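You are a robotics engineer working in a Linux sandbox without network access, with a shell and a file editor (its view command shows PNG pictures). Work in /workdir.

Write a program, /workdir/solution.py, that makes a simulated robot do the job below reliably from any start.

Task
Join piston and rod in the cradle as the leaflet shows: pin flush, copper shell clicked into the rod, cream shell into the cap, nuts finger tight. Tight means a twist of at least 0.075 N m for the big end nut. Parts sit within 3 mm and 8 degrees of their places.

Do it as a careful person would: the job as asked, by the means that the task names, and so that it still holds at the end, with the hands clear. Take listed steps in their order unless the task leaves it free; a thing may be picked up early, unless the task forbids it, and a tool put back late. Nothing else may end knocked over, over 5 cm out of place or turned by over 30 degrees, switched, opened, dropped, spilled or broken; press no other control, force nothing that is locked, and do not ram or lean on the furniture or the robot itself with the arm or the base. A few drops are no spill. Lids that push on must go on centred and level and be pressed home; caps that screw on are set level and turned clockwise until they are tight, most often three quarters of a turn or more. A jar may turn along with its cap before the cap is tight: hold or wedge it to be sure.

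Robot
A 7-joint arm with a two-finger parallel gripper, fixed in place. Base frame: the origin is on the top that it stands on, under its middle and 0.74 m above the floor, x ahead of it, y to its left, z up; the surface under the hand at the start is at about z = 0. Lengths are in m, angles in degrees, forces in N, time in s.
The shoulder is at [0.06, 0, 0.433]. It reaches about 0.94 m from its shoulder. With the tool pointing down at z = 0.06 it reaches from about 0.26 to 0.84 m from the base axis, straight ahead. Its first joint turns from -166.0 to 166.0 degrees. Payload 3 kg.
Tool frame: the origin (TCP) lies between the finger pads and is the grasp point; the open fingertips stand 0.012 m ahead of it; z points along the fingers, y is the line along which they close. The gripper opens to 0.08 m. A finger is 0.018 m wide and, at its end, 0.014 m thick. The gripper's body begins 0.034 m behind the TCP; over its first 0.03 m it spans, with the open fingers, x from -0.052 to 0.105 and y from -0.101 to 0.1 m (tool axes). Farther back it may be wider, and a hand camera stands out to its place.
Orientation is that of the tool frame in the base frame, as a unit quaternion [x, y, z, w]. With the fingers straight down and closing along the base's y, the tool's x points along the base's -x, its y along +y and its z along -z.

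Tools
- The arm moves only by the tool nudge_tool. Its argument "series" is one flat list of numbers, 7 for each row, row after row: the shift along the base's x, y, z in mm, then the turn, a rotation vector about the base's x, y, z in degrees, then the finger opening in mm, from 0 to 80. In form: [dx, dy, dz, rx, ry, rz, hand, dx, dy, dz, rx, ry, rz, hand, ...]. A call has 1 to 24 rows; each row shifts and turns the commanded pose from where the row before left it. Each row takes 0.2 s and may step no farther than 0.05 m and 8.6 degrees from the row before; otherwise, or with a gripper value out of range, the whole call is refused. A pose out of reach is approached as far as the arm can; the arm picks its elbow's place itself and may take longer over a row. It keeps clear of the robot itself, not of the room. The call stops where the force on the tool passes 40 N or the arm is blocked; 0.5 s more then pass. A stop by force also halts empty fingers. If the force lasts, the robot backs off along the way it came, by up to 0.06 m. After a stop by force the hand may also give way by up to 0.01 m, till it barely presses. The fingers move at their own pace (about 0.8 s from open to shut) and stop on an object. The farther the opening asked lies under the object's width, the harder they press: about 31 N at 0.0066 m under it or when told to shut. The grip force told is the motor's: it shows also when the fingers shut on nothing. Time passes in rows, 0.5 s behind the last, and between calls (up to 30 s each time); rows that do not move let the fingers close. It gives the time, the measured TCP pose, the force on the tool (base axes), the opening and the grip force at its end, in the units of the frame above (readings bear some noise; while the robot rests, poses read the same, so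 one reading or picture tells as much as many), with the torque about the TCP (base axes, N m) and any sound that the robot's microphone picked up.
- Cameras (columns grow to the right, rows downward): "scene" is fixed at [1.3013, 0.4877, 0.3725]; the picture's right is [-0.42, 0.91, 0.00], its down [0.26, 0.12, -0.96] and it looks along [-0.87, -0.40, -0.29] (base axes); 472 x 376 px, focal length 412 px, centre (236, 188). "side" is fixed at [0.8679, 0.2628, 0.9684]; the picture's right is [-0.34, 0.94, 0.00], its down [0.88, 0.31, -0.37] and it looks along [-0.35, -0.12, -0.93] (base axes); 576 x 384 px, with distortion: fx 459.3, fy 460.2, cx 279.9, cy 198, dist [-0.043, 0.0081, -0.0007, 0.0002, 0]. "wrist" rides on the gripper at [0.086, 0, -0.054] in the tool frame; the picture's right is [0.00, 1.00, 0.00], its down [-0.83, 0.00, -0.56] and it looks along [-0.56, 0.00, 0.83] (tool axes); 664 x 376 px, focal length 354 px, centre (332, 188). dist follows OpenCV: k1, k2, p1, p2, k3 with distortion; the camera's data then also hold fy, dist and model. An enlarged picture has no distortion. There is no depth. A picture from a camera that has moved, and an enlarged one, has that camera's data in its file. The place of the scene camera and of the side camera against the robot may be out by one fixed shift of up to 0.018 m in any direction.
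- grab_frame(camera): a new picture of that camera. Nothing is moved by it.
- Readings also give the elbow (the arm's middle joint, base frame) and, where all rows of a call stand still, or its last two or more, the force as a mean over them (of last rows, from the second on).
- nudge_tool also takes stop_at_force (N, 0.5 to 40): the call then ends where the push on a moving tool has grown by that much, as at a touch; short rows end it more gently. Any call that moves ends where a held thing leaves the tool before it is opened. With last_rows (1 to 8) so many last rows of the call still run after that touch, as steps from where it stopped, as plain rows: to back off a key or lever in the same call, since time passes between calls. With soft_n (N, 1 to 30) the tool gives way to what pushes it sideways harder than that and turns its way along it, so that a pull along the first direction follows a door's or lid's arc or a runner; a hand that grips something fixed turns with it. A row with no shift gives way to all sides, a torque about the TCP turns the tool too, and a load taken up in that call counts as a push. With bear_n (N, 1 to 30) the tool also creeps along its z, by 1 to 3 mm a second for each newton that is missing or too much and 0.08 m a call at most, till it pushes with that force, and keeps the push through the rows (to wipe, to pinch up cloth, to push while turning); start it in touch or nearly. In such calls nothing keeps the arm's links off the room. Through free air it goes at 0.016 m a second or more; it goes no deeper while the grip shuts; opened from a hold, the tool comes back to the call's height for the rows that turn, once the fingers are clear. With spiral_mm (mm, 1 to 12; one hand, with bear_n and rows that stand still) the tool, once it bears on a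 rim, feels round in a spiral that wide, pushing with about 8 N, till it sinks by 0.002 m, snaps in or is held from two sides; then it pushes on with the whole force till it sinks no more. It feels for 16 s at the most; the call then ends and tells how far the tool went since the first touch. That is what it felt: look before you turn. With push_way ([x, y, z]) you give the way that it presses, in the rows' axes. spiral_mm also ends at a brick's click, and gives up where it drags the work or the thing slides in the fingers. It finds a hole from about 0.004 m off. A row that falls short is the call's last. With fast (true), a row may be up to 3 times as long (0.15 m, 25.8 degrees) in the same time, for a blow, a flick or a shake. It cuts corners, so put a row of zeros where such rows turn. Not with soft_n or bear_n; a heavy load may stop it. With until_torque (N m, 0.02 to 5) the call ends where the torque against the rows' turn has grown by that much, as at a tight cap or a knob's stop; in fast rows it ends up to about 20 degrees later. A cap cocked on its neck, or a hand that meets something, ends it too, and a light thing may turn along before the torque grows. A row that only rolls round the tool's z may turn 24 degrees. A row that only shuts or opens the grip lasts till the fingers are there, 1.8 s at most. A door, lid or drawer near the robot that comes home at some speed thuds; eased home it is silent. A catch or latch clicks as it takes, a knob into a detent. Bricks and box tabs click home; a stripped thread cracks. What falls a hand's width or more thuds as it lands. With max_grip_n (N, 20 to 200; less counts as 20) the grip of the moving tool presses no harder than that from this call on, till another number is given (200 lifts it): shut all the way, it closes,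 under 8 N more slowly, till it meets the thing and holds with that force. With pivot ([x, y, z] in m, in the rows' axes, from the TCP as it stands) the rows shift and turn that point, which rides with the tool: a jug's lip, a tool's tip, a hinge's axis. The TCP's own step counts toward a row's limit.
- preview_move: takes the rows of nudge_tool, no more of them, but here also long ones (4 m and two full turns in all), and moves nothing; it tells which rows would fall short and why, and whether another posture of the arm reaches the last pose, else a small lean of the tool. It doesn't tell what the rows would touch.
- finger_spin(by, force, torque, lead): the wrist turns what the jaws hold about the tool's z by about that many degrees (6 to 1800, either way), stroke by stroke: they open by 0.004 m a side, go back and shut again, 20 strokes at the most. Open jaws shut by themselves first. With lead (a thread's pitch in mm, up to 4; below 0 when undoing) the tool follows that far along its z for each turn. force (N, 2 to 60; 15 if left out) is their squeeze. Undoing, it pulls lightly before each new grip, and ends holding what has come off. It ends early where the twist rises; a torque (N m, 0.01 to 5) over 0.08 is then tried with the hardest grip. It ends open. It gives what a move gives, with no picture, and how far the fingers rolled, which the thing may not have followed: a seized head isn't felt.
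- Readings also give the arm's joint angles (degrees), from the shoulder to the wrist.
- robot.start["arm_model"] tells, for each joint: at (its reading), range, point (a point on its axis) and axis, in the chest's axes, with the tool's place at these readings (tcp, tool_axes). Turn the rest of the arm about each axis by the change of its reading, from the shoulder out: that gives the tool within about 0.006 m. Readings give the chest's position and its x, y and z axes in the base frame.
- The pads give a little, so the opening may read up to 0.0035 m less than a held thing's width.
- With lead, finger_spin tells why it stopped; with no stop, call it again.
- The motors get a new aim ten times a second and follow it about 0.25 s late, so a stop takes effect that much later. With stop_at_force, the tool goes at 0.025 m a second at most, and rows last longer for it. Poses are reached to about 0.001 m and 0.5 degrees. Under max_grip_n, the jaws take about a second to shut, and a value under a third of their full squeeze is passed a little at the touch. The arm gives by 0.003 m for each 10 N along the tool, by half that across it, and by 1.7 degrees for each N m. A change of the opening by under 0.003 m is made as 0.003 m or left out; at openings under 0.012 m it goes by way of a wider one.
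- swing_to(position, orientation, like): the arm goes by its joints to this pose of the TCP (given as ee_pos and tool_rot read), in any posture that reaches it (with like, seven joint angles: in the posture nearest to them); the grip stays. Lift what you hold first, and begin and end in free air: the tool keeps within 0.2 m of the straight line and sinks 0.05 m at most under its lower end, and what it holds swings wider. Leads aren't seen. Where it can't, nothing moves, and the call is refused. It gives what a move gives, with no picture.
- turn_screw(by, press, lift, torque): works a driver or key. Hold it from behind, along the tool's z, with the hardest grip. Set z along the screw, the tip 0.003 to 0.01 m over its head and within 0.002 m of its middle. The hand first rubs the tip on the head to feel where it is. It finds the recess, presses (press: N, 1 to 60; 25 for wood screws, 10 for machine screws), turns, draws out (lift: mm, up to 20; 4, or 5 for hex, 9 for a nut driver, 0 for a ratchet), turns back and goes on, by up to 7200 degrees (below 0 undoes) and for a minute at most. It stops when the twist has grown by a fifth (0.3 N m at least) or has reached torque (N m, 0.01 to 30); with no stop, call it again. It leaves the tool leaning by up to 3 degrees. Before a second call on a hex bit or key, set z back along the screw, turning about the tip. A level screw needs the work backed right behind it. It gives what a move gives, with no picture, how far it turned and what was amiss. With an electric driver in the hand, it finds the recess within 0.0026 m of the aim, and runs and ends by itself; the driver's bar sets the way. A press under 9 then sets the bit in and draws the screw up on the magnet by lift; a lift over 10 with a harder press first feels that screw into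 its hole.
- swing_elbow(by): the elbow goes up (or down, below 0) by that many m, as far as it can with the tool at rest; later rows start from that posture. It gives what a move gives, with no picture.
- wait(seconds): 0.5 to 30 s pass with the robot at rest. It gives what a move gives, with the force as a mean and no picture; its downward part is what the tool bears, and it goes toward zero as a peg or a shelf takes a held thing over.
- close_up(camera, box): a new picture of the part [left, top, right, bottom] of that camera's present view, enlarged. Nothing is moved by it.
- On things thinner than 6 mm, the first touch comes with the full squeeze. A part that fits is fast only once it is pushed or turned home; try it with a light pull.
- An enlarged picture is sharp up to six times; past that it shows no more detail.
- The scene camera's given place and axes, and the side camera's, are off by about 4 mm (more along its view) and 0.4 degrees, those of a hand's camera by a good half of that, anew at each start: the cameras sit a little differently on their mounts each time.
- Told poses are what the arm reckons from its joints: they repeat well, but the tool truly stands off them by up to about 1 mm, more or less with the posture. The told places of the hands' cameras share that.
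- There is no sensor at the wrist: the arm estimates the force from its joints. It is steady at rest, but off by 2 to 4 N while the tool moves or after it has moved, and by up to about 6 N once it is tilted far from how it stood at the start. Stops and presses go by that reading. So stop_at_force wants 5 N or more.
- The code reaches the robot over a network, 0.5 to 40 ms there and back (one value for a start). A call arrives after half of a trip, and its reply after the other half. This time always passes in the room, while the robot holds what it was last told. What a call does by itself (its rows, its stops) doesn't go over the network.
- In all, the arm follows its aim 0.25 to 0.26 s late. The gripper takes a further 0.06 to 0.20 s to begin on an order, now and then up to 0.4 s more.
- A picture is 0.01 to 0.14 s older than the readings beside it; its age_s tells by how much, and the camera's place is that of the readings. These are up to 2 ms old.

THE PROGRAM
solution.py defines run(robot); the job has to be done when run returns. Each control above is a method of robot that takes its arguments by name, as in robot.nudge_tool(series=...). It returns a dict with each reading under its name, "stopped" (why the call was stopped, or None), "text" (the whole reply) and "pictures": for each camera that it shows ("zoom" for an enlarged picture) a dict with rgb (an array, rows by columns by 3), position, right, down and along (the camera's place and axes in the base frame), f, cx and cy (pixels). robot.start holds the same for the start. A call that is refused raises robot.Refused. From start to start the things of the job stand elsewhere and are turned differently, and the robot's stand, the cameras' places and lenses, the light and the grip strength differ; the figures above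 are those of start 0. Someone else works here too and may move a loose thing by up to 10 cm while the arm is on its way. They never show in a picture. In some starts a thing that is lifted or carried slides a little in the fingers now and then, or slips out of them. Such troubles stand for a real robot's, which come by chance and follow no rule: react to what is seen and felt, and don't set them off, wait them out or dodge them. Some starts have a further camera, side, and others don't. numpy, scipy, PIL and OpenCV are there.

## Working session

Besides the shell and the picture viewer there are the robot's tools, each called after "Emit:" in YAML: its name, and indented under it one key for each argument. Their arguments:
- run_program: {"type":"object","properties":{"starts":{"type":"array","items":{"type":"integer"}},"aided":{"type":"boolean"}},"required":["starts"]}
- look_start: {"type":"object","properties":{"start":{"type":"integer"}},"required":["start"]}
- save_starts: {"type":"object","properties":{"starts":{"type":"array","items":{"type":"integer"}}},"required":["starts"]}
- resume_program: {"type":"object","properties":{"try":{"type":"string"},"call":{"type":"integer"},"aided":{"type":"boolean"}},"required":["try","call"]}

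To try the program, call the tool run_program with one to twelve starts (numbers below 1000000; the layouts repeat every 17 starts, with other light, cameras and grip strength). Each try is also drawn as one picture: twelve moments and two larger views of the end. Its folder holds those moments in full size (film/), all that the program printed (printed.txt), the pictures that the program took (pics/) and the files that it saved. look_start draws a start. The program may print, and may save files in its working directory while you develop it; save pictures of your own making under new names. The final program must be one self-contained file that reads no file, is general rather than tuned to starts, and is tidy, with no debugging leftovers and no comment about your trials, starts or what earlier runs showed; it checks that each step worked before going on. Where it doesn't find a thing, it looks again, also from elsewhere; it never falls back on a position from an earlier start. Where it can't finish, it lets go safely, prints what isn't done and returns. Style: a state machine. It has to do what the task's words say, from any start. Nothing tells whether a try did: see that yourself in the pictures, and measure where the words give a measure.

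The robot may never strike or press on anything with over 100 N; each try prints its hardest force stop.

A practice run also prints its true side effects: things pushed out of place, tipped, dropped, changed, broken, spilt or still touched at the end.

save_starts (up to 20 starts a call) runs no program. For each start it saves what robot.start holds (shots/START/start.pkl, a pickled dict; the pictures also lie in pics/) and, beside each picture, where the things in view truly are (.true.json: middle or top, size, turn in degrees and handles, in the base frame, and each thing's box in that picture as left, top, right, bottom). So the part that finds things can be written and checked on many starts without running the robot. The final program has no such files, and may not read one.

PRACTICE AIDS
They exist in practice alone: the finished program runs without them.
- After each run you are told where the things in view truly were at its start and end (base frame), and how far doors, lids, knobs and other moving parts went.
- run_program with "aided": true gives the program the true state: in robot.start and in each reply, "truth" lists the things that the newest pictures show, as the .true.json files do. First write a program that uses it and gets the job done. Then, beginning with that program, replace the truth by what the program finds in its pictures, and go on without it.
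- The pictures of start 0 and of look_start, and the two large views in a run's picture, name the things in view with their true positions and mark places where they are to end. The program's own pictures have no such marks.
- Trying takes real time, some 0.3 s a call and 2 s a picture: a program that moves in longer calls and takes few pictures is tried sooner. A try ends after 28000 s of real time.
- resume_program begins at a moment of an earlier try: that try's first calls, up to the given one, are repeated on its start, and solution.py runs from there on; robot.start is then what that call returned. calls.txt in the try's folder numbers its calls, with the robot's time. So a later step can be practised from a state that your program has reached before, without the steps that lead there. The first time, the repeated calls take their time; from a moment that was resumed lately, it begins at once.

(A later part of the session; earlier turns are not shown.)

```bash
cd /workdir; ls; cat build.sh; wc -l src/*.py dev/*.py
```

```text
build.sh
dev
pics
runs
shots
solution.py
src
start0
#!/bin/bash
cd /workdir
cat src/*.py "$@" > solution.py
cat src/*.py > dev/sol.py
   227 src/a_geometry.py
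    74 src/b_models.py
   216 src/c_vision.py
   224 src/d_arm.py
    13 dev/e1.py
    30 dev/e2.py
    31 dev/e3.py
    10 dev/e4.py
    20 dev/e5.py
    17 dev/lay.py
    44 dev/mo.py
    13 dev/mont.py
    51 dev/pfit.py
   741 dev/sol.py
    18 dev/t1.py
    16 dev/t2.py
    42 dev/t3.py
    25 dev/t4.py
    15 dev/t5.py
    11 dev/t6.py
   113 dev/vis0.py
  1951 total
```

```bash
cd /workdir; cat src/a_geometry.py src/b_models.py
```

```text
"""Join a piston and its connecting rod in the cradle, as the leaflet shows.

The parts are found and measured by fitting their outlines to pictures of the hand camera.
A state machine then fetches, fits and checks them one after the other.
Poses are 4 x 4 matrices in m; the dimensions of the parts and of the hand are written in mm.
"""
from dataclasses import dataclass

import cv2
import numpy as np
from scipy.spatial.transform import Rotation

MM = 1e-3
EX, EY, EZ = np.eye(3)


# ---------------------------------------------------------------------------------- geometry

def pose(p=(0, 0, 0), R=np.eye(3)):
    T = np.eye(4)
    T[:3, :3], T[:3, 3] = R, p
    return T


def shift(x=0.0, y=0.0, z=0.0):
    """A shift given in mm."""
    return pose(np.array([x, y, z]) * MM)


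def turn(x=0.0, y=0.0, z=0.0):
    """A turn given as a rotation vector in degrees."""
    return pose(R=Rotation.from_rotvec([x, y, z], degrees=True).as_matrix())


def twist(v):
    """The pose of a small shift (m) and turn (rad)."""
    return pose(v[:3], Rotation.from_rotvec(v[3:]).as_matrix())


def inverse(T):
    return pose(-T[:3, :3].T @ T[:3, 3], T[:3, :3].T)


def apply(T, X):
    return np.asarray(X) @ T[:3, :3].T + T[:3, 3]


def moved(T, by):
    return pose(T[:3, 3] + by, T[:3, :3])


def unit(v):
    return v / np.linalg.norm(v, axis=-1, keepdims=True)


def angle(a, b):
    return np.degrees(np.arccos(np.clip(unit(a) @ unit(b), -1, 1)))


def apart(A, B):
    """How far two poses differ, in mm and in degrees."""
    rotation = Rotation.from_matrix(A[:3, :3].T @ B[:3, :3])
    return np.linalg.norm(A[:3, 3] - B[:3, 3]) / MM, np.degrees(rotation.magnitude())


def aligning(a, b):
    """The smallest turn that takes the direction a to b."""
    return pose(R=Rotation.align_vectors([b], [a])[0].as_matrix())


class Boxes:
    """Oriented boxes that stand in for things in collision tests."""

    def __init__(self, spans=()):
        spans = np.reshape(spans, (-1, 3, 2)) * MM
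        self.half = (spans[..., 1] - spans[..., 0]) / 2
        self.frames = np.reshape([pose(c) for c in spans.mean(2)], (-1, 4, 4))

    @classmethod
    def of(cls, frames, half):
        boxes = cls()
        boxes.frames, boxes.half = frames, half
        return boxes

    def at(self, T):
        return Boxes.of(T @ self.frames, self.half)

    def grown(self, by):
        return Boxes.of(self.frames, self.half + by * MM)

    def __add__(self, other):
        return Boxes.of(np.concatenate([self.frames, other.frames]), np.concatenate([self.half, other.half]))

    def gap(self, poses, other):
        """For each pose of these boxes, how far (mm, at least) they stay from the other boxes."""
        frames = np.reshape(poses, (-1, 1, 4, 4)) @ self.frames
        back = other.frames[:, :3, :3].transpose(0, 2, 1)
        R = back @ frames[:, :, None, :3, :3]
        t = (back @ (frames[:, :, None, :3, 3] - other.frames[:, :3, 3])[..., None])[..., 0]
        a, b = np.broadcast_to(self.half[:, None], t.shape), np.broadcast_to(other.half, t.shape)
        gaps = (np.abs(t) - b - (np.abs(R) @ a[..., None])[..., 0]).max(-1)
        near = gaps < 0.04
        R, t, a, b = R[near], t[near], a[near], b[near]
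        own = R.transpose(0, 2, 1)
        axes = np.concatenate([own] + [np.cross(own, e) for e in np.eye(3)], 1)
        length = np.linalg.norm(axes, axis=2)
        reach = np.abs(axes @ R) @ a[..., None] + np.abs(axes) @ b[..., None]
        along = (np.abs(axes @ t[..., None]) - reach)[..., 0] / np.maximum(length, 1e-3)
        gaps[near] = np.maximum(gaps[near], np.where(length > 1e-3, along, -1).max(1))
        return gaps.min((1, 2), initial=1.0) / MM

    def block(self, eye, points):
        """Which of the points a box hides from the eye."""
        axes = self.frames[:, :3, :3]
        origin = ((eye - self.frames[:, None, :3, 3]) @ axes)
        way = (points - eye) @ axes + 1e-12
        low, high = (-self.half[:, None] - origin) / way, (self.half[:, None] - origin) / way
        enter, leave = np.minimum(low, high).max(2), np.maximum(low, high).min(2)
        return ((enter < leave) & (enter < 1) & (leave > 0)).any(0)


def loft(rings, hollow=False):
    """A solid through rings of points; a hollow one leads from the last ring back to the first."""
    rings = np.asarray(rings, float)
    k, n = rings.shape[:2]
    faces = [[i * n + j, i * n + (j + 1) % n, (i + 1) % k * n + (j + 1) % n, (i + 1) % k * n + j]
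             for i in range(k if hollow else k - 1) for j in range(n)]
    if not hollow:
        faces += [list(range(n))[::-1], list(range((k - 1) * n, k * n))]
    return rings.reshape(-1, 3) * MM, faces


def prism(outline, z0, z1):
    return loft([[(x, y, z) for x, y in outline] for z in (z0, z1)])


def block(x0, x1, y0, y1, z0, z1):
    return prism([(x0, y0), (x1, y0), (x1, y1), (x0, y1)], z0, z1)


def lathe(profile, hollow=False, n=32):
    a = np.arange(n) * 2 * np.pi / n
    return loft([np.c_[r * np.cos(a), r * np.sin(a), np.full(n, z)] for r, z in profile], hollow)


def tube(r0, r1, z0, z1, n=32):
    return lathe([(r0, z0), (r1, z0), (r1, z1), (r0, z1)], True, n)


def arc(r0, r1, z0, z1, start, end, n=17):
    section = [(r0, z0), (r1, z0), (r1, z1), (r0, z1)]
    return loft([[(r * np.cos(a), r * np.sin(a), z) for r, z in section]
                 for a in np.radians(np.linspace(start, end, n))])


def rounded_square(half, radius):
    corners = enumerate([(1, 1), (-1, 1), (-1, -1), (1, -1)])
    return [(sx * (half - radius) + radius * np.cos(a), sy * (half - radius) + radius * np.sin(a))
            for q, (sx, sy) in corners for a in np.linspace(q, q + 1, 4) * np.pi / 2]


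def put(T, solid):
    return apply(T, solid[0]), solid[1]


def twice(*solids):
    """The solids and their copies, turned half round about z."""
    return [put(turn(z=a), solid) for solid in solids for a in (0, 180)]


class Shape:
    """A thing made of solids, with the outline that it shows to a camera."""

    def __init__(self, solids):
        triangles, edges, normals, first = [], [], [], 0
        for corners, faces in solids:
            areas = np.array([np.cross(corners[f], corners[np.roll(f, -1)]).sum(0) for f in faces])
            outward = int(np.sign(sum(n @ corners[f[0]] for n, f in zip(areas, faces))))
            sides = {}
            for normal, face in zip(outward * unit(areas), faces):
                face = [first + i for i in face]
                triangles += [[face[0], *face[i:i + 2]][::outward] for i in range(1, len(face) - 1)]
                for ends in zip(face, face[1:] + face[:1]):
                    sides.setdefault(tuple(sorted(ends)), []).append(normal)
            edges += sides
            normals += sides.values()
            first += len(corners)
        self.corners = np.vstack([corners for corners, _ in solids])
        self.triangles, self.edges = self.corners[np.array(triangles)], self.corners[np.array(edges)]
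        self.normals = np.array(normals)
        self.sharp = (self.normals[:, 0] * self.normals[:, 1]).sum(1) < 0.8
        self.boxes = Boxes([np.c_[corners.min(0), corners.max(0)] / MM for corners, _ in solids])
        self.middle = (self.corners.min(0) + self.corners.max(0)) / 2
        self.radius = np.linalg.norm(self.corners - self.middle, axis=1).max()
        self.sketches = {}

    def hides(self, eye, points):
        """Which of the points lie behind or inside this shape, seen from the eye."""
        a, b, c = (self.triangles - eye).transpose(1, 0, 2)
        normal = np.cross(b - a, c - a)
        height = (normal * a).sum(1)
        a, b, c, normal, height = (v[height < 0].astype(np.float32) for v in (a, b, c, normal, height))
        rays = (points - eye - 0.3 * MM * unit(points - eye)).astype(np.float32)
        hit = rays @ normal.T < height
        for p, q in ((a, b), (b, c), (c, a)):
            hit &= rays @ np.cross(p, q).T <= 0
        return hit.any(1)

    def outline(self, eye, count):
        """Points on the rims and sharp edges that the eye sees, and the edges' directions there."""
        front = np.einsum('eij,ej->ei', self.normals, eye - self.edges[:, 0]) > 0
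        start, end = self.edges[(front[:, 0] != front[:, 1]) | (self.sharp & front.any(1))].transpose(1, 0, 2)
        sight = unit(start - eye)
        seen_length = np.linalg.norm(np.cross(end - start, sight), axis=1) + 1e-9
        total = np.cumsum(seen_length)
        marks = (np.arange(count) + 0.5) * total[-1] / count
        k = np.searchsorted(total, marks)
        points = end[k] + ((total[k] - marks) / seen_length[k])[:, None] * (start[k] - end[k])
        seen = ~self.hides(eye, points)
        return points[seen], unit(end - start)[k[seen]]

    def sketch(self, eye):
        """A coarse outline, shared by nearby places of the eye."""
        key = tuple(np.round(unit(eye - self.middle) * 7))
        if key not in self.sketches:
            self.sketches[key] = self.outline(self.middle + unit(np.array(key)) * 0.25, 200)
        return self.sketches[key]


# ------------------------------------------------------------------------------------ models
# The cradle's frame has its origin on the table under the cup, x along the board and y toward
# the post. A part's frame has x along its bore and z upward, as the part sits in the cradle.

BORE = turn(*[120 / np.sqrt(3)] * 3)            # lays a solid of revolution along x
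BOARD_TOP, PLATE_TOP, CUP_FLOOR = 12.0, 24.0, 45.5
PIN_HEIGHT, ROD_LENGTH, STUD_Y, STUD_TOP = 25.6, 104.8, 29.5, 134.2
CAP_HEIGHT, NUT_HEIGHT, PIN_LENGTH = 19.6, 13.4, 54.0
ROD_LEAN = 7.0
PISTON_SEAT = shift(z=CUP_FLOOR)
ROD_SEAT = shift(z=CUP_FLOOR + PIN_HEIGHT) @ turn(x=-ROD_LEAN)

CRADLE = Shape([
    loft([[(x, y, z) for x, y in rounded_square(half, 7)] for half, z in [(80, 12), (80, 23.2), (79, 24.2)]]),
    block(-55, 55, -75, -60.8, 24.2, 24.3),
    lathe([(37.8, 45), (37.8, 53.9), (32.9, 53.9), (32, 52), (32, CUP_FLOOR)]),
    block(-11.8, 11.8, 56, 73.6, 24.2, 160.3),
    put(ROD_SEAT, block(-16.9, 16.9, 37.3, 48.3, 83.3, 99)),
    *[put(ROD_SEAT, prism([(s * 10.5, 37.3), (s * 10.5, 31), (s * 12.5, 28.6), (s * 15, 28.6), (s * 16.9, 31),
                           (s * 16.9, 37.3)], 83.3, 99)) for s in (1, -1)]])
PISTON = Shape([
    lathe([(30.8, 0.5), (30.8, 11.6)]),
    *twice(arc(27.9, 31, 11.6, 47.1, 46, 134, 11),
           put(shift(z=PIN_HEIGHT) @ BORE, tube(8.2, 12.45, 11.3, 26.3)),
           block(18, 20.9, 11, 22, 11.6, 35.6), block(18, 20.9, -22, -11, 11.6, 35.6))])
ROD = Shape([
    put(BORE, tube(8.7, 12.3, -9.85, 9.85)),
    put(BORE, prism([(-8.5, 9), (8.5, 9), (14.45, 81), (-14.45, 81)], -6.5, 6.5)),
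    put(shift(z=ROD_LENGTH) @ BORE, arc(21.65, 27.6, -10, 10, 180, 360)),
    *twice(block(-10, 10, 21.8, 36.5, 87.3, ROD_LENGTH),
           put(shift(y=STUD_Y), lathe([(3.7, ROD_LENGTH), (3.7, STUD_TOP - 1), (2.7, STUD_TOP)], n=16)))])
PIN = Shape([put(BORE, tube(4.3, 7.9, -26.8, 26.8))])
SHELL = Shape([put(BORE, arc(19.5, 21.5, -9.82, 9.82, 180, 360))])
CAP = Shape([
    put(BORE, arc(21.65, 27.6, -10, 10, 0, 180)),
    block(-10, 10, -11.9, 11.9, 25, 29.3),
    *twice(block(-10, 10, 21.8, 37.4, 0, CAP_HEIGHT))])
NUT = Shape([lathe([(7.5, -5.7), (7.5, 5.7)], n=6), tube(4.3, 6.3, -NUT_HEIGHT / 2, NUT_HEIGHT / 2, 24)])

# The furniture of the job in the cradle's frame. The leaflet is allowed any place behind the board.
TABLE = Boxes([[-600, 600, -235, 420, -100, 0]])
BOARD = Boxes([[-310, 310, -170, 130, 0, BOARD_TOP]])
RAILS = Boxes([[-310, -296, -160, 120, 12, 25], [296, 310, -160, 120, 12, 25]])
CHOCKS = Boxes([[215, 245, -4, 3, 12, 17], [215, 245, 17, 24, 12, 17]])
FIXTURE = (Boxes([[-80, 80, -80, 80, 12, 24.5], [-12, 12, 56, 74, 24, 161]])
           + sum((Boxes([[-38, 38, -16, 16, 24, 54]]).at(turn(z=a)) for a in (0, 45, 90, 135)), Boxes())
           + Boxes([[-17, 17, 37.3, 49, 83, 100], [-17, -10.5, 28, 38, 83, 100],
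                    [10.5, 17, 28, 38, 83, 100]]).at(ROD_SEAT))
BOLTS = Boxes([[x - 7, x + 7, y - 7, y + 7, 24, 30] for x in (-69, 69) for y in (-69, 69)])
LEAFLET = Boxes([[-330, 330, 0, 330, -150, 0]]).at(shift(y=152) @ turn(x=54))

# The robot's stand and column in the base frame, and the hand in the tool's frame.
STAND = Boxes([[-250, 165, -140, 220, 50, 105], [-100, 140, -85, 85, 100, 520]])
HAND = Boxes([[-21, 21, -103, 103, -65, -34], [-32, 32, -104, 104, -112, -65], [-54, -30, -17, 17, -83, -42],
              [72, 108, -20, 20, -86, -48], [28, 80, -10, 10, -104, -74]])
WRIST = sum((Boxes([[-47, 47, -33, 33, -290, -110]]).at(turn(z=a)) for a in (0, 90)),
            Boxes([[-42, 42, -95, 108, -152, -110]]))
MOUNT = shift(85.7, 0, -54.8) @ turn(y=-34.24) @ turn(z=90)


def fingers(opening):
    """The boxes of both fingers at an opening in mm."""
    parts = [(6, 14.2, 8, 12), (8.9, 14.2, -5.5, 9.5), (10.5, 19, -14, -5.5), (10.5, 25, -34, -14)]
    finger = Boxes([[-half, half, opening / 2, opening / 2 + thick, z0, z1] for half, thick, z0, z1 in parts])
    return finger + finger.at(turn(z=180))


def fingertips(opening):
    """The shape of both fingertips, which tells where the camera sits on its mount."""
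    side = [(8.8, -5.5), (8.8, 8.6), (7.9, 10.5), (6, 11.8), (-6, 11.8), (-7.9, 10.5), (-8.8, 8.6), (-8.8, -5.5)]
    return Shape(twice(*[loft([[(x, opening / 2 + y, z) for x, z in side] for y in ends])
                         for ends in [(0, 9.3), (9.3, 14.2)]]))
```

```bash
cd /workdir; cat src/c_vision.py src/d_arm.py
```

```text
# ------------------------------------------------------------------------------------ vision

class View:
    """A picture with its camera's pose and the edges that it shows."""
    BINS = 12

    def __init__(self, picture, correction=np.eye(4)):
        axes = np.c_[picture['right'], picture['down'], picture['along']]
        self.told = pose(picture['position'], Rotation.from_matrix(axes).as_matrix())
        self.pose = self.told @ correction
        self.f, self.centre = picture['f'], np.array([picture['cx'], picture['cy']]) - 0.5
        self.rgb = np.asarray(picture['rgb'])
        self.size = np.array(self.rgb.shape[1::-1])
        self.tone = cv2.GaussianBlur(np.log(self.rgb.astype(np.float32) + 20), (0, 0), 1.0)
        self.hand = Boxes()
        dx, dy = (cv2.Sobel(self.tone, cv2.CV_32F, *order) / 8 for order in ((1, 0), (0, 1)))
        channel = np.argmax(dx ** 2 + dy ** 2, 2)[..., None]
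        dx, dy = (np.take_along_axis(d, channel, 2)[..., 0] for d in (dx, dy))
        self.slope = np.hypot(dx, dy)
        self.noise = max(float(np.median(self.slope)), 0.003)
        self.edges = cv2.Canny(np.int16(dx * 1e4), np.int16(dy * 1e4), self.noise * 2.5e4,
                               self.noise * 4.5e4, L2gradient=True) > 0
        facing = np.arctan2(dy, dx)
        self.distance = np.array([
            cv2.distanceTransform(np.uint8(~self.edges | (np.abs(np.sin(facing - a)) > 0.3)), cv2.DIST_L2, 3)
            for a in np.arange(self.BINS) * np.pi / self.BINS])

    @property
    def eye(self):
        return self.pose[:3, 3]

    def project(self, points):
        local = (points - self.eye) @ self.pose[:3, :3]
        return self.centre + self.f * local[..., :2] / np.maximum(local[..., 2:], 1e-3)

    def on_plane(self, pixels, height):
        """Where the rays of some pixels meet a level plane."""
        flat = (np.asarray(pixels) - self.centre) / self.f
        rays = np.concatenate([flat, np.ones_like(flat[..., :1])], -1) @ self.pose[:3, :3].T
        return self.eye + rays * (height - self.eye[2]) / np.minimum(rays[..., 2:], -1e-3)

    def scale(self, point):
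        """Pixels for each mm at a point."""
        return self.f * MM / max((point - self.eye) @ self.pose[:3, 2], 0.02)

    def inside(self, pixels):
        return ((pixels > 3) & (pixels < self.size - 4)).all(-1)

    def trace(self, points, directions):
        """The pixels of points on edges, and the edges' normals in the picture."""
        pixels = self.project(points)
        along = self.project(points + 1e-4 * directions) - pixels
        return pixels, unit(along[:, ::-1] * [1, -1] + 1e-12)

    def bins(self, normals):
        return np.round(np.arctan2(normals[:, 1], normals[:, 0]) * self.BINS / np.pi).astype(int) % self.BINS

    def visible(self, shape, T, others=(), count=500):
        """The outline of a shape, in its own frame, as far as nothing hides it in this view."""
        points, directions = shape.outline(apply(inverse(T), self.eye), count)
        world = apply(T, points)
        seen = self.inside(self.project(world)) & ~self.hand.at(self.pose).block(self.eye, world)
        for other, place in others:
            back = inverse(place)
            seen &= ~other.hides(apply(back, self.eye), apply(back, world))
        return points[seen], directions[seen]

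    def search(self, pixels, normals, reach):
        """How far along its normal the likeliest edge lies from each pixel, and how clear it is."""
        steps = np.arange(-int(2 * reach) - 3, int(2 * reach) + 4)
        profile = 0
        for aside in (-1.5, 0, 1.5):
            start = pixels + aside * normals[:, ::-1] * [1, -1]
            at = (start[:, None] + steps[:, None] * normals[:, None]).astype(np.float32)
            profile = profile + cv2.remap(self.tone, at, None, cv2.INTER_LINEAR, None, cv2.BORDER_REPLICATE) / 3
        slope = np.abs(profile[:, 2:] - profile[:, :-2]).max(2) / 2
        before, here, after = slope[:, :-2], slope[:, 1:-1], slope[:, 2:]
        clarity = np.clip((here / self.noise - 2) / 6, 0, 1) * ((here > before) & (here >= after))
        offset = steps[2:-2] + 0.5 * (before - after) / np.minimum(before - 2 * here + after, -1e-9)
        likely = np.sqrt(clarity) * here ** 0.25 * np.exp(-0.5 * (steps[2:-2] / reach) ** 2)
        best = np.arange(len(pixels)), likely.argmax(1)
        return np.where(clarity[best] > 0, offset[best], 0), clarity[best]


def agreement(shape, T, views, others=()):
    """The share of a shape's visible outline that lies on edges of the pictures."""
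    found = []
    for view in views:
        points, directions = view.visible(shape, T, others)
        pixels, normals = view.trace(apply(T, points), directions @ T[:3, :3].T)
        x, y = np.round(pixels).astype(int).T
        slack = max(1.5, 0.35 * view.scale(apply(T, shape.middle)))
        found += list(view.distance[view.bins(normals), y, x] <= slack)
    return np.sum(found) / max(len(found), 60 * len(views))


def edge_equations(view, T, outline, reach):
    """Weighted equations for the twist of a pose that brings an outline onto a picture's edges."""
    points, directions = outline
    world = apply(T, points)
    pixels, normals = view.trace(world, directions @ T[:3, :3].T)
    scale = view.scale(world.mean(0))
    reach = max(reach * scale, 1.5)
    offset, clarity = view.search(pixels, normals, reach)
    local = (world - view.eye) @ view.pose[:3, :3]
    pull = np.c_[normals, -(normals * local[:, :2]).sum(1) / local[:, 2]] * view.f / local[:, 2:]
    pull = pull @ view.pose[:3, :3].T
    weight = np.sqrt(clarity) / (1 + (offset / (0.6 * reach)) ** 2) / (1.0 + 0.3 * scale + 0.3 * reach)
    return world, pull * weight[:, None], offset * weight


def twist_rows(T, world, pull):
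    """How a twist of the frame T moves points along their pull."""
    pull, arm = pull @ T[:3, :3], (world - T[:3, 3]) @ T[:3, :3]
    return np.c_[pull, np.cross(arm, pull)]


def spread(mm, degrees):
    """Standard deviations of a twist."""
    return np.r_[np.broadcast_to(mm, 3) * MM, np.radians(np.broadcast_to(degrees, 3))]


def refine(shape, T, views, doubt, reaches=(2, 1.2, 0.7, 0.4, 0.25), others=(), anchors=(), sway=0.3):
    """Fit the pose of a shape to pictures, from a guess with the given doubt.

    Each view may stand off its pose by about sway mm; anchors, things with known poses, tell how.
    Returns the pose; the views' poses are corrected in place.
    """
    deviation = np.r_[doubt, np.full(3 * len(views), sway * MM + 1e-9)]
    state, guess, eyes = np.zeros(len(deviation)), T, [view.eye.copy() for view in views]
    for round_, reach in enumerate(reaches):
        things = [(shape, T), *anchors]
        if round_ % 2 == 0:
            outlines = [[view.visible(*thing, [*others, *things[:k], *things[k + 1:]])
                         for k, thing in enumerate(things)] for view in views]
        for _ in range(2):
            normal, right = np.diag(deviation ** -2), -state / deviation ** 2
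            for i, view in enumerate(views):
                for k, outline in enumerate(outlines[i]):
                    if len(outline[0]) < 8:
                        continue
                    place = things[k][1] if k else T
                    world, pull, offset = edge_equations(view, place, outline, min(reach, 1.0) if k else reach)
                    rows = np.zeros((len(pull), len(state)))
                    rows[:, 6 + 3 * i:9 + 3 * i] = -pull
                    if k == 0:
                        rows[:, :6] = twist_rows(T, world, pull)
                    normal, right = normal + rows.T @ rows, right + rows.T @ offset
            state = state + np.linalg.solve(normal, right)
            T = guess @ twist(state[:6])
            for i, view in enumerate(views):
                view.pose = pose(eyes[i] + state[6 + 3 * i:9 + 3 * i], view.pose[:3, :3])
    return T


def calibrate(correction, cradle, views, finger_views):
    """Fit the camera's error on its mount and the cradle's pose to pictures of cradle and fingers."""
    deviation = np.r_[spread(3, 0.3), spread([20, 20, 2], [0.03, 0.03, 5]), np.full(3 * len(views), 0.3 * MM)]
    state = np.zeros(len(deviation))
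    state[:6] = np.r_[correction[:3, 3], Rotation.from_matrix(correction[:3, :3]).as_rotvec()]
    for reach in (4, 4, 3, 2, 1.5, 1, 0.7, 0.5, 0.3, 0.3):
        correction, place = twist(state[:6]), cradle @ twist(state[6:12])
        normal, right = np.diag(deviation ** -2), -state / deviation ** 2
        for i, (view, shape) in enumerate([(view, CRADLE) for view in views] + finger_views):
            own = slice(12 + 3 * i, 15 + 3 * i)
            T = place if shape is CRADLE else np.eye(4)
            view.pose = moved(view.told @ correction, state[own] if shape is CRADLE else 0)
            world, pull, offset = edge_equations(view, T, view.visible(shape, T, count=900), reach)
            rows = np.zeros((len(pull), len(state)))
            rows[:, :6] = -twist_rows(view.pose, world, pull)
            if shape is CRADLE:
                rows[:, 6:12], rows[:, own] = twist_rows(T, world, pull), -pull
            normal, right = normal + rows.T @ rows, right + rows.T @ offset
        state = state + np.linalg.solve(normal, right)
    return twist(state[:6]), cradle @ twist(state[6:12])


def match(shape, guesses, view, radius, slack):
    """Slide each guessed pose over the picture by up to radius mm; returns (score, pose), best first."""
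    middle = apply(guesses[0], shape.middle)
    scale = view.scale(middle)
    slack = max(slack * scale, 1.5)
    stride, span = max(int(slack), 1), int(radius * scale)
    steps = np.arange(-(span // stride), span // stride + 1) * stride
    pad = span + 1
    merit = np.pad(np.uint8(255 * np.exp(-0.5 * (view.distance / slack) ** 2)), [(0, 0), (pad, pad), (pad, pad)])
    slides = (steps[:, None] * merit.shape[2] + steps).ravel()
    results = []
    for T in guesses:
        points, directions = shape.sketch(apply(inverse(T), view.eye))
        pixels, normals = view.trace(apply(T, points), directions @ T[:3, :3].T)
        seen = view.inside(pixels)
        x, y = np.round(pixels[seen]).astype(int).T + pad
        cells = np.ravel_multi_index((view.bins(normals[seen]), y, x), merit.shape)
        scores = merit.ravel()[cells[:, None] + slides].sum(0) / (255 * max(seen.sum(), 0.7 * len(seen)))
        row, column = divmod(scores.argmax(), len(steps))
        middle = apply(T, shape.middle)
        found = view.on_plane(view.project(middle) + steps[[column, row]], middle[2])
        results.append((scores.max(), moved(T, found - middle)))
    return sorted(results, key=lambda result: -result[0])


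def green_patches(view):
    """The middles of green patches about as large as the cradle's plate."""
    red, green, blue = cv2.GaussianBlur(view.tone, (0, 0), 1.5).transpose(2, 0, 1)
    mask = np.uint8((green - red > 0.1) & (2 * green - red - blue > 0.2))
    mask = cv2.morphologyEx(mask, cv2.MORPH_OPEN, np.ones((5, 5)))
    patches = []
    for contour in cv2.findContours(mask, cv2.RETR_EXTERNAL, cv2.CHAIN_APPROX_SIMPLE)[0]:
        flat = view.on_plane(contour[:, 0], PLATE_TOP * MM)[:, :2].astype(np.float32)
        middle, sides, _ = cv2.minAreaRect(flat)
        if 0.09 < min(sides) and max(sides) < 0.33 and 0.2 < np.hypot(*middle) < 0.9:
            patches.append(np.r_[middle, 0])
    return patches


# --------------------------------------------------------------------------------------- arm

class Setback(Exception):
    """A step did not work out and has to be looked at again."""


class Kinematics:
    """The arm's geometry, for choosing postures before it moves."""
    READY = np.radians([0, 10, 0, 125, 0, 55, -45])

    def __init__(self, start):
        model, chest = start['arm_model'], np.array(start['chest position'])
        self.rest, self.limits = np.radians(model['at']), np.radians(model['range'])
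        self.points, self.axes = np.array(model['point']) + chest, unit(np.array(model['axis']))
        self.tool = pose(np.array(model['tcp']) + chest,
                         Rotation.from_matrix(np.transpose(model['tool_axes'])).as_matrix())
        self.limits = self.limits + np.radians([8, -8])
        self.limits[1, 0] = np.radians(-60)
        self.limits[2] = np.radians([-75, 75])
        self.limits[3, 0] = np.radians(30)
        elbow, wrist = self.points[3], self.points[5]
        along = unit(wrist - elbow)
        across = unit(self.axes[5] - along * (along @ self.axes[5]))
        forearm = pose(wrist, np.c_[np.cross(across, along), across, along])
        self.forearm = Boxes([[-65, 65, -65, 130, -200, 60], [-75, 75, -75, 75, -400, -200]]).at(forearm)

    def chain(self, q):
        """The motion of each link away from the rest posture, for an array of postures."""
        links, T = [], np.eye(4)
        for angles, axis, point in zip((q - self.rest).T, self.axes, self.points):
            K = np.cross(np.eye(3), axis)
            joint = np.tile(np.eye(4), (len(q), 1, 1))
            joint[:, :3, :3] += np.sin(angles)[:, None, None] * K + (1 - np.cos(angles))[:, None, None] * K @ K
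            joint[:, :3, 3] = point - joint[:, :3, :3] @ point
            T = T @ joint
            links.append(T)
        return np.stack(links, 1)

    def strain(self, q):
        """How awkward postures are: near a limit, with the elbow aside or the wrist straight."""
        room = np.degrees(np.minimum(q - self.limits[:, 0], self.limits[:, 1] - q))
        return (np.exp(-room / 10).sum(1) + 0.5 * q[:, 2] ** 2 + 0.05 * q[:, 4] ** 2
                + np.exp(-(q[:, 5] + np.radians(10)).clip(0) / 0.3))

    def solve(self, targets, q, ease=0.15):
        """Postures that reach the targets, starting from q, and which of them do."""
        targets, q = np.reshape(targets, (-1, 4, 4)), np.array(q, float).reshape(-1, 7)
        for round_ in range(45):
            links = self.chain(q)
            tool = links[:, -1] @ self.tool
            spin = Rotation.from_matrix(targets[:, :3, :3] @ tool[:, :3, :3].transpose(0, 2, 1)).as_rotvec()
            error = np.c_[targets[:, :3, 3] - tool[:, :3, 3], 0.3 * spin]
            axes = (links[..., :3, :3] @ self.axes[..., None])[..., 0]
            points = (links[..., :3, :3] @ self.points[..., None])[..., 0] + links[..., :3, 3]
            J = np.concatenate([np.cross(axes, tool[:, None, :3, 3] - points), 0.3 * axes], 2)
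            relief = np.zeros_like(q)
            if round_ < 35:
                base = self.strain(q)
                relief = ease * np.transpose([(base - self.strain(q + 1e-3 * e)) / 1e-3 for e in np.eye(7)])
                relief = relief.clip(-0.2, 0.2)
            rest = error - (relief[:, None] @ J)[:, 0]
            step = relief + (J @ np.linalg.solve(J.transpose(0, 2, 1) @ J + 3e-4 * np.eye(6), rest[..., None]))[..., 0]
            q = np.clip(q + step / np.maximum(np.abs(step).max(1, keepdims=True) / 0.4, 1), *self.limits.T)
        return q, np.linalg.norm(error, axis=1) < 1 * MM

    def postures(self, targets, obstacles):
        """The least awkward clear posture for each target, and its strain (infinite if there is none)."""
        targets = np.reshape(targets, (-1, 4, 4))
        wrists = np.radians([(0, -150), (0, 30), (90, -120), (-90, -120), (90, 0), (-90, 60)])
        seeds = np.tile(self.READY, (len(targets), len(wrists), 1))
        seeds[..., 0] = np.arctan2(targets[:, 1, 3], targets[:, 0, 3] - self.points[0, 0])[:, None]
        seeds[..., [4, 6]] = wrists
        q, reached = self.solve(np.repeat(targets, len(wrists), 0), seeds)
        reached[reached] = self.clear(q[reached], obstacles)
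        strain = np.where(reached, self.strain(q), np.inf).reshape(len(targets), -1)
        best = np.arange(len(targets)), strain.argmin(1)
        return q.reshape(seeds.shape)[best], strain[best]

    def clear(self, q, obstacles):
        """Whether the forearm keeps off the obstacles and the hand off the forearm."""
        if not len(q):
            return np.zeros(0, bool)
        links = self.chain(q)
        hand = np.linalg.inv(links[:, 4]) @ links[:, 6] @ self.tool
        return (self.forearm.gap(links[:, 4], obstacles) > 10) & (HAND.gap(hand, self.forearm) > 5)


class Arm:
    """The robot's moves and pictures, in poses."""

    def __init__(self, robot):
        self.robot = robot
        self.kinematics = Kinematics(robot.start)
        self.correction = np.eye(4)
        self.grip = 80.0
        self.sounds = ''
        self.read(robot.start)
        self.aim = self.pose

    def read(self, reply):
        self.reply = reply
        self.pose = pose(reply['ee_pos'], Rotation.from_quat(reply['tool_rot']).as_matrix())
        self.q = np.radians(reply['joint angles'])
        self.opening = reply['opening'] / MM
        self.force = np.array(reply['force'])
        self.sounds += ' '.join(line for line in reply['text'].lower().splitlines() if 'sound' in line or 'heard' in line)
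        return reply

    def call(self, name, **arguments):
        try:
            return self.read(getattr(self.robot, name)(**arguments))
        except self.robot.Refused as refusal:
            raise Setback(f'{name} was refused: {refusal}')

    def go(self, *targets, step=20, **options):
        """Move straight through the targets, by step mm a row; returns whether nothing stopped the arm."""
        rows, last = [], self.aim
        for target in targets:
            way = (target[:3, 3] - last[:3, 3]) / MM
            spin = Rotation.from_matrix(target[:3, :3] @ last[:3, :3].T).as_rotvec(degrees=True)
            count = int(max(np.linalg.norm(way) / step, np.linalg.norm(spin) / 6)) + 1
            rows += [[*way / count, *spin / count, self.grip]] * count
            last = target
        for first in range(0, len(rows), 24):
            self.call('nudge_tool', series=np.ravel(rows[first:first + 24]).tolist(), **options)
            if self.reply['stopped']:
                break
        arrived = not self.reply['stopped'] and apart(self.pose, last)[0] < 6
        self.aim = last if arrived else self.pose
        return arrived

    def glide(self, *targets, **options):
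        """Move straight through what should be free air."""
        if not self.go(*targets, **options):
            raise Setback(f'the arm was held up: {self.reply["stopped"]}')

    def set_grip(self, opening, **options):
        self.grip = float(np.clip(opening, 0, 80))
        self.call('nudge_tool', series=[0, 0, 0, 0, 0, 0, self.grip], **options)

    def swing(self, target, q):
        self.call('swing_to', position=target[:3, 3].tolist(), like=np.degrees(q).tolist(),
                  orientation=Rotation.from_matrix(target[:3, :3]).as_quat().tolist())
        arrived = not self.reply['stopped'] and apart(self.pose, target)[0] < 6
        self.aim = target if arrived else self.pose
        if not arrived:
            raise Setback(f'the arm was held up: {self.reply["stopped"]}')

    def route(self, target, goal, obstacles, load):
        """Poses and postures of the lowest clear way to the target: up, across and down."""
        arm = self.kinematics
        body = HAND + WRIST + fingers(self.opening) + load
        start_gap, end_gap = body.gap([self.pose, target], obstacles)
        ends = np.array([self.pose[:3, 3], target[:3, 3]])
        for height in (0, 0.1, 0.14, 0.18, 0.22, 0.26, 0.3, 0.35, 0.4, 0.46):
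            tops = np.c_[ends[:, :2], ends[:, 2].clip(height)]
            lifted = [pose(top, T[:3, :3]) for top, T in zip(tops, (self.pose, target))]
            (first, last), reached = arm.solve(lifted, [self.q, goal], ease=0.03)
            if not reached.all():
                continue
            corners, postures = [ends[0], *tops, ends[1]], [self.q, first, last, goal]
            places, seeds, legs = [], [], []
            for leg in range(3):
                way, bend = corners[leg + 1] - corners[leg], postures[leg + 1] - postures[leg]
                count = int(np.ceil(max(np.linalg.norm(way) / 0.015, np.abs(bend).max() / 0.07) - 0.1))
                for part in np.arange(1, count + 1) / max(count, 1):
                    places.append(corners[leg] + part * way)
                    seeds.append(postures[leg] + part * bend)
                    legs.append(leg)
            if not places:
                return [(target, goal)]
            tools = arm.chain(np.array(seeds))[:, -1] @ arm.tool
            straight = tools.copy()
            straight[:, :3, 3] = places
            q, reached = arm.solve(straight, seeds, ease=0)
            if not reached.all() or np.abs(np.diff(q, axis=0)).max(initial=0) > 0.25:
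                q, straight = np.array(seeds), tools
            travelled = np.linalg.norm(straight[:, None, :3, 3] - ends, axis=2) / MM
            needed = np.minimum(np.array([start_gap, end_gap]) - 1 + 0.1 * travelled, 22).min(1)
            if (body.gap(straight, obstacles) > needed).all() and arm.clear(q, obstacles).all():
                stops, since = [], self.q
                for i in range(len(q) - 1):
                    if legs[i] != legs[i + 1] or np.abs((q[i + 1] - since) * [2, 2, 2, 2, 1.3, 1.3, 0.7]).max() > 0.8:
                        stops.append((straight[i], q[i]))
                        since = q[i]
                return stops + [(target, goal)]
        return None

    def travel(self, target, goal, obstacles, load=Boxes()):
        """Take the tool, and the load that it holds, to a pose and posture without touching anything."""
        way = self.route(target, goal, obstacles, load)
        if way is None:
            raise Setback('there is no clear way for the arm')
        for stop in way:
            self.swing(*stop)

    @property
    def mount(self):
        return MOUNT @ self.correction

    def picture(self, middle=None, radius=0.0):
        """A view of the hand camera, enlarged on a sphere if one is given."""
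        lens = self.robot.start['pictures']['wrist']
        size = np.array(lens['rgb'].shape[1::-1])
        box = np.r_[0, 0, size]
        if middle is not None:
            local = apply(inverse(self.pose @ self.mount), middle)
            half = size / 2 * np.clip(2 * lens['f'] * radius / max(local[2], 0.02) / size[1], 1 / 6, 1)
            centre = np.clip([lens['cx'], lens['cy']] + lens['f'] * local[:2] / max(local[2], 0.02), half, size - half)
            box = np.round(np.r_[centre - half, centre + half])
        if box[2] - box[0] > 0.9 * size[0]:
            picture = self.robot.grab_frame(camera='wrist')['pictures']['wrist']
        else:
            picture = self.robot.close_up(camera='wrist', box=[int(edge) for edge in box])['pictures']['zoom']
        view = View(picture, self.correction)
        view.hand = fingers(self.opening).grown(0.4).at(inverse(self.mount))
        return view

    def camera_at(self, target, distance, heading, dip):
        """The tool's pose that points the camera at a target, along a heading and downward by dip degrees."""
        camera = pose(target) @ turn(z=heading) @ turn(y=90 + dip) @ turn(z=90) @ shift(z=-distance)
        return camera @ inverse(self.mount)
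```

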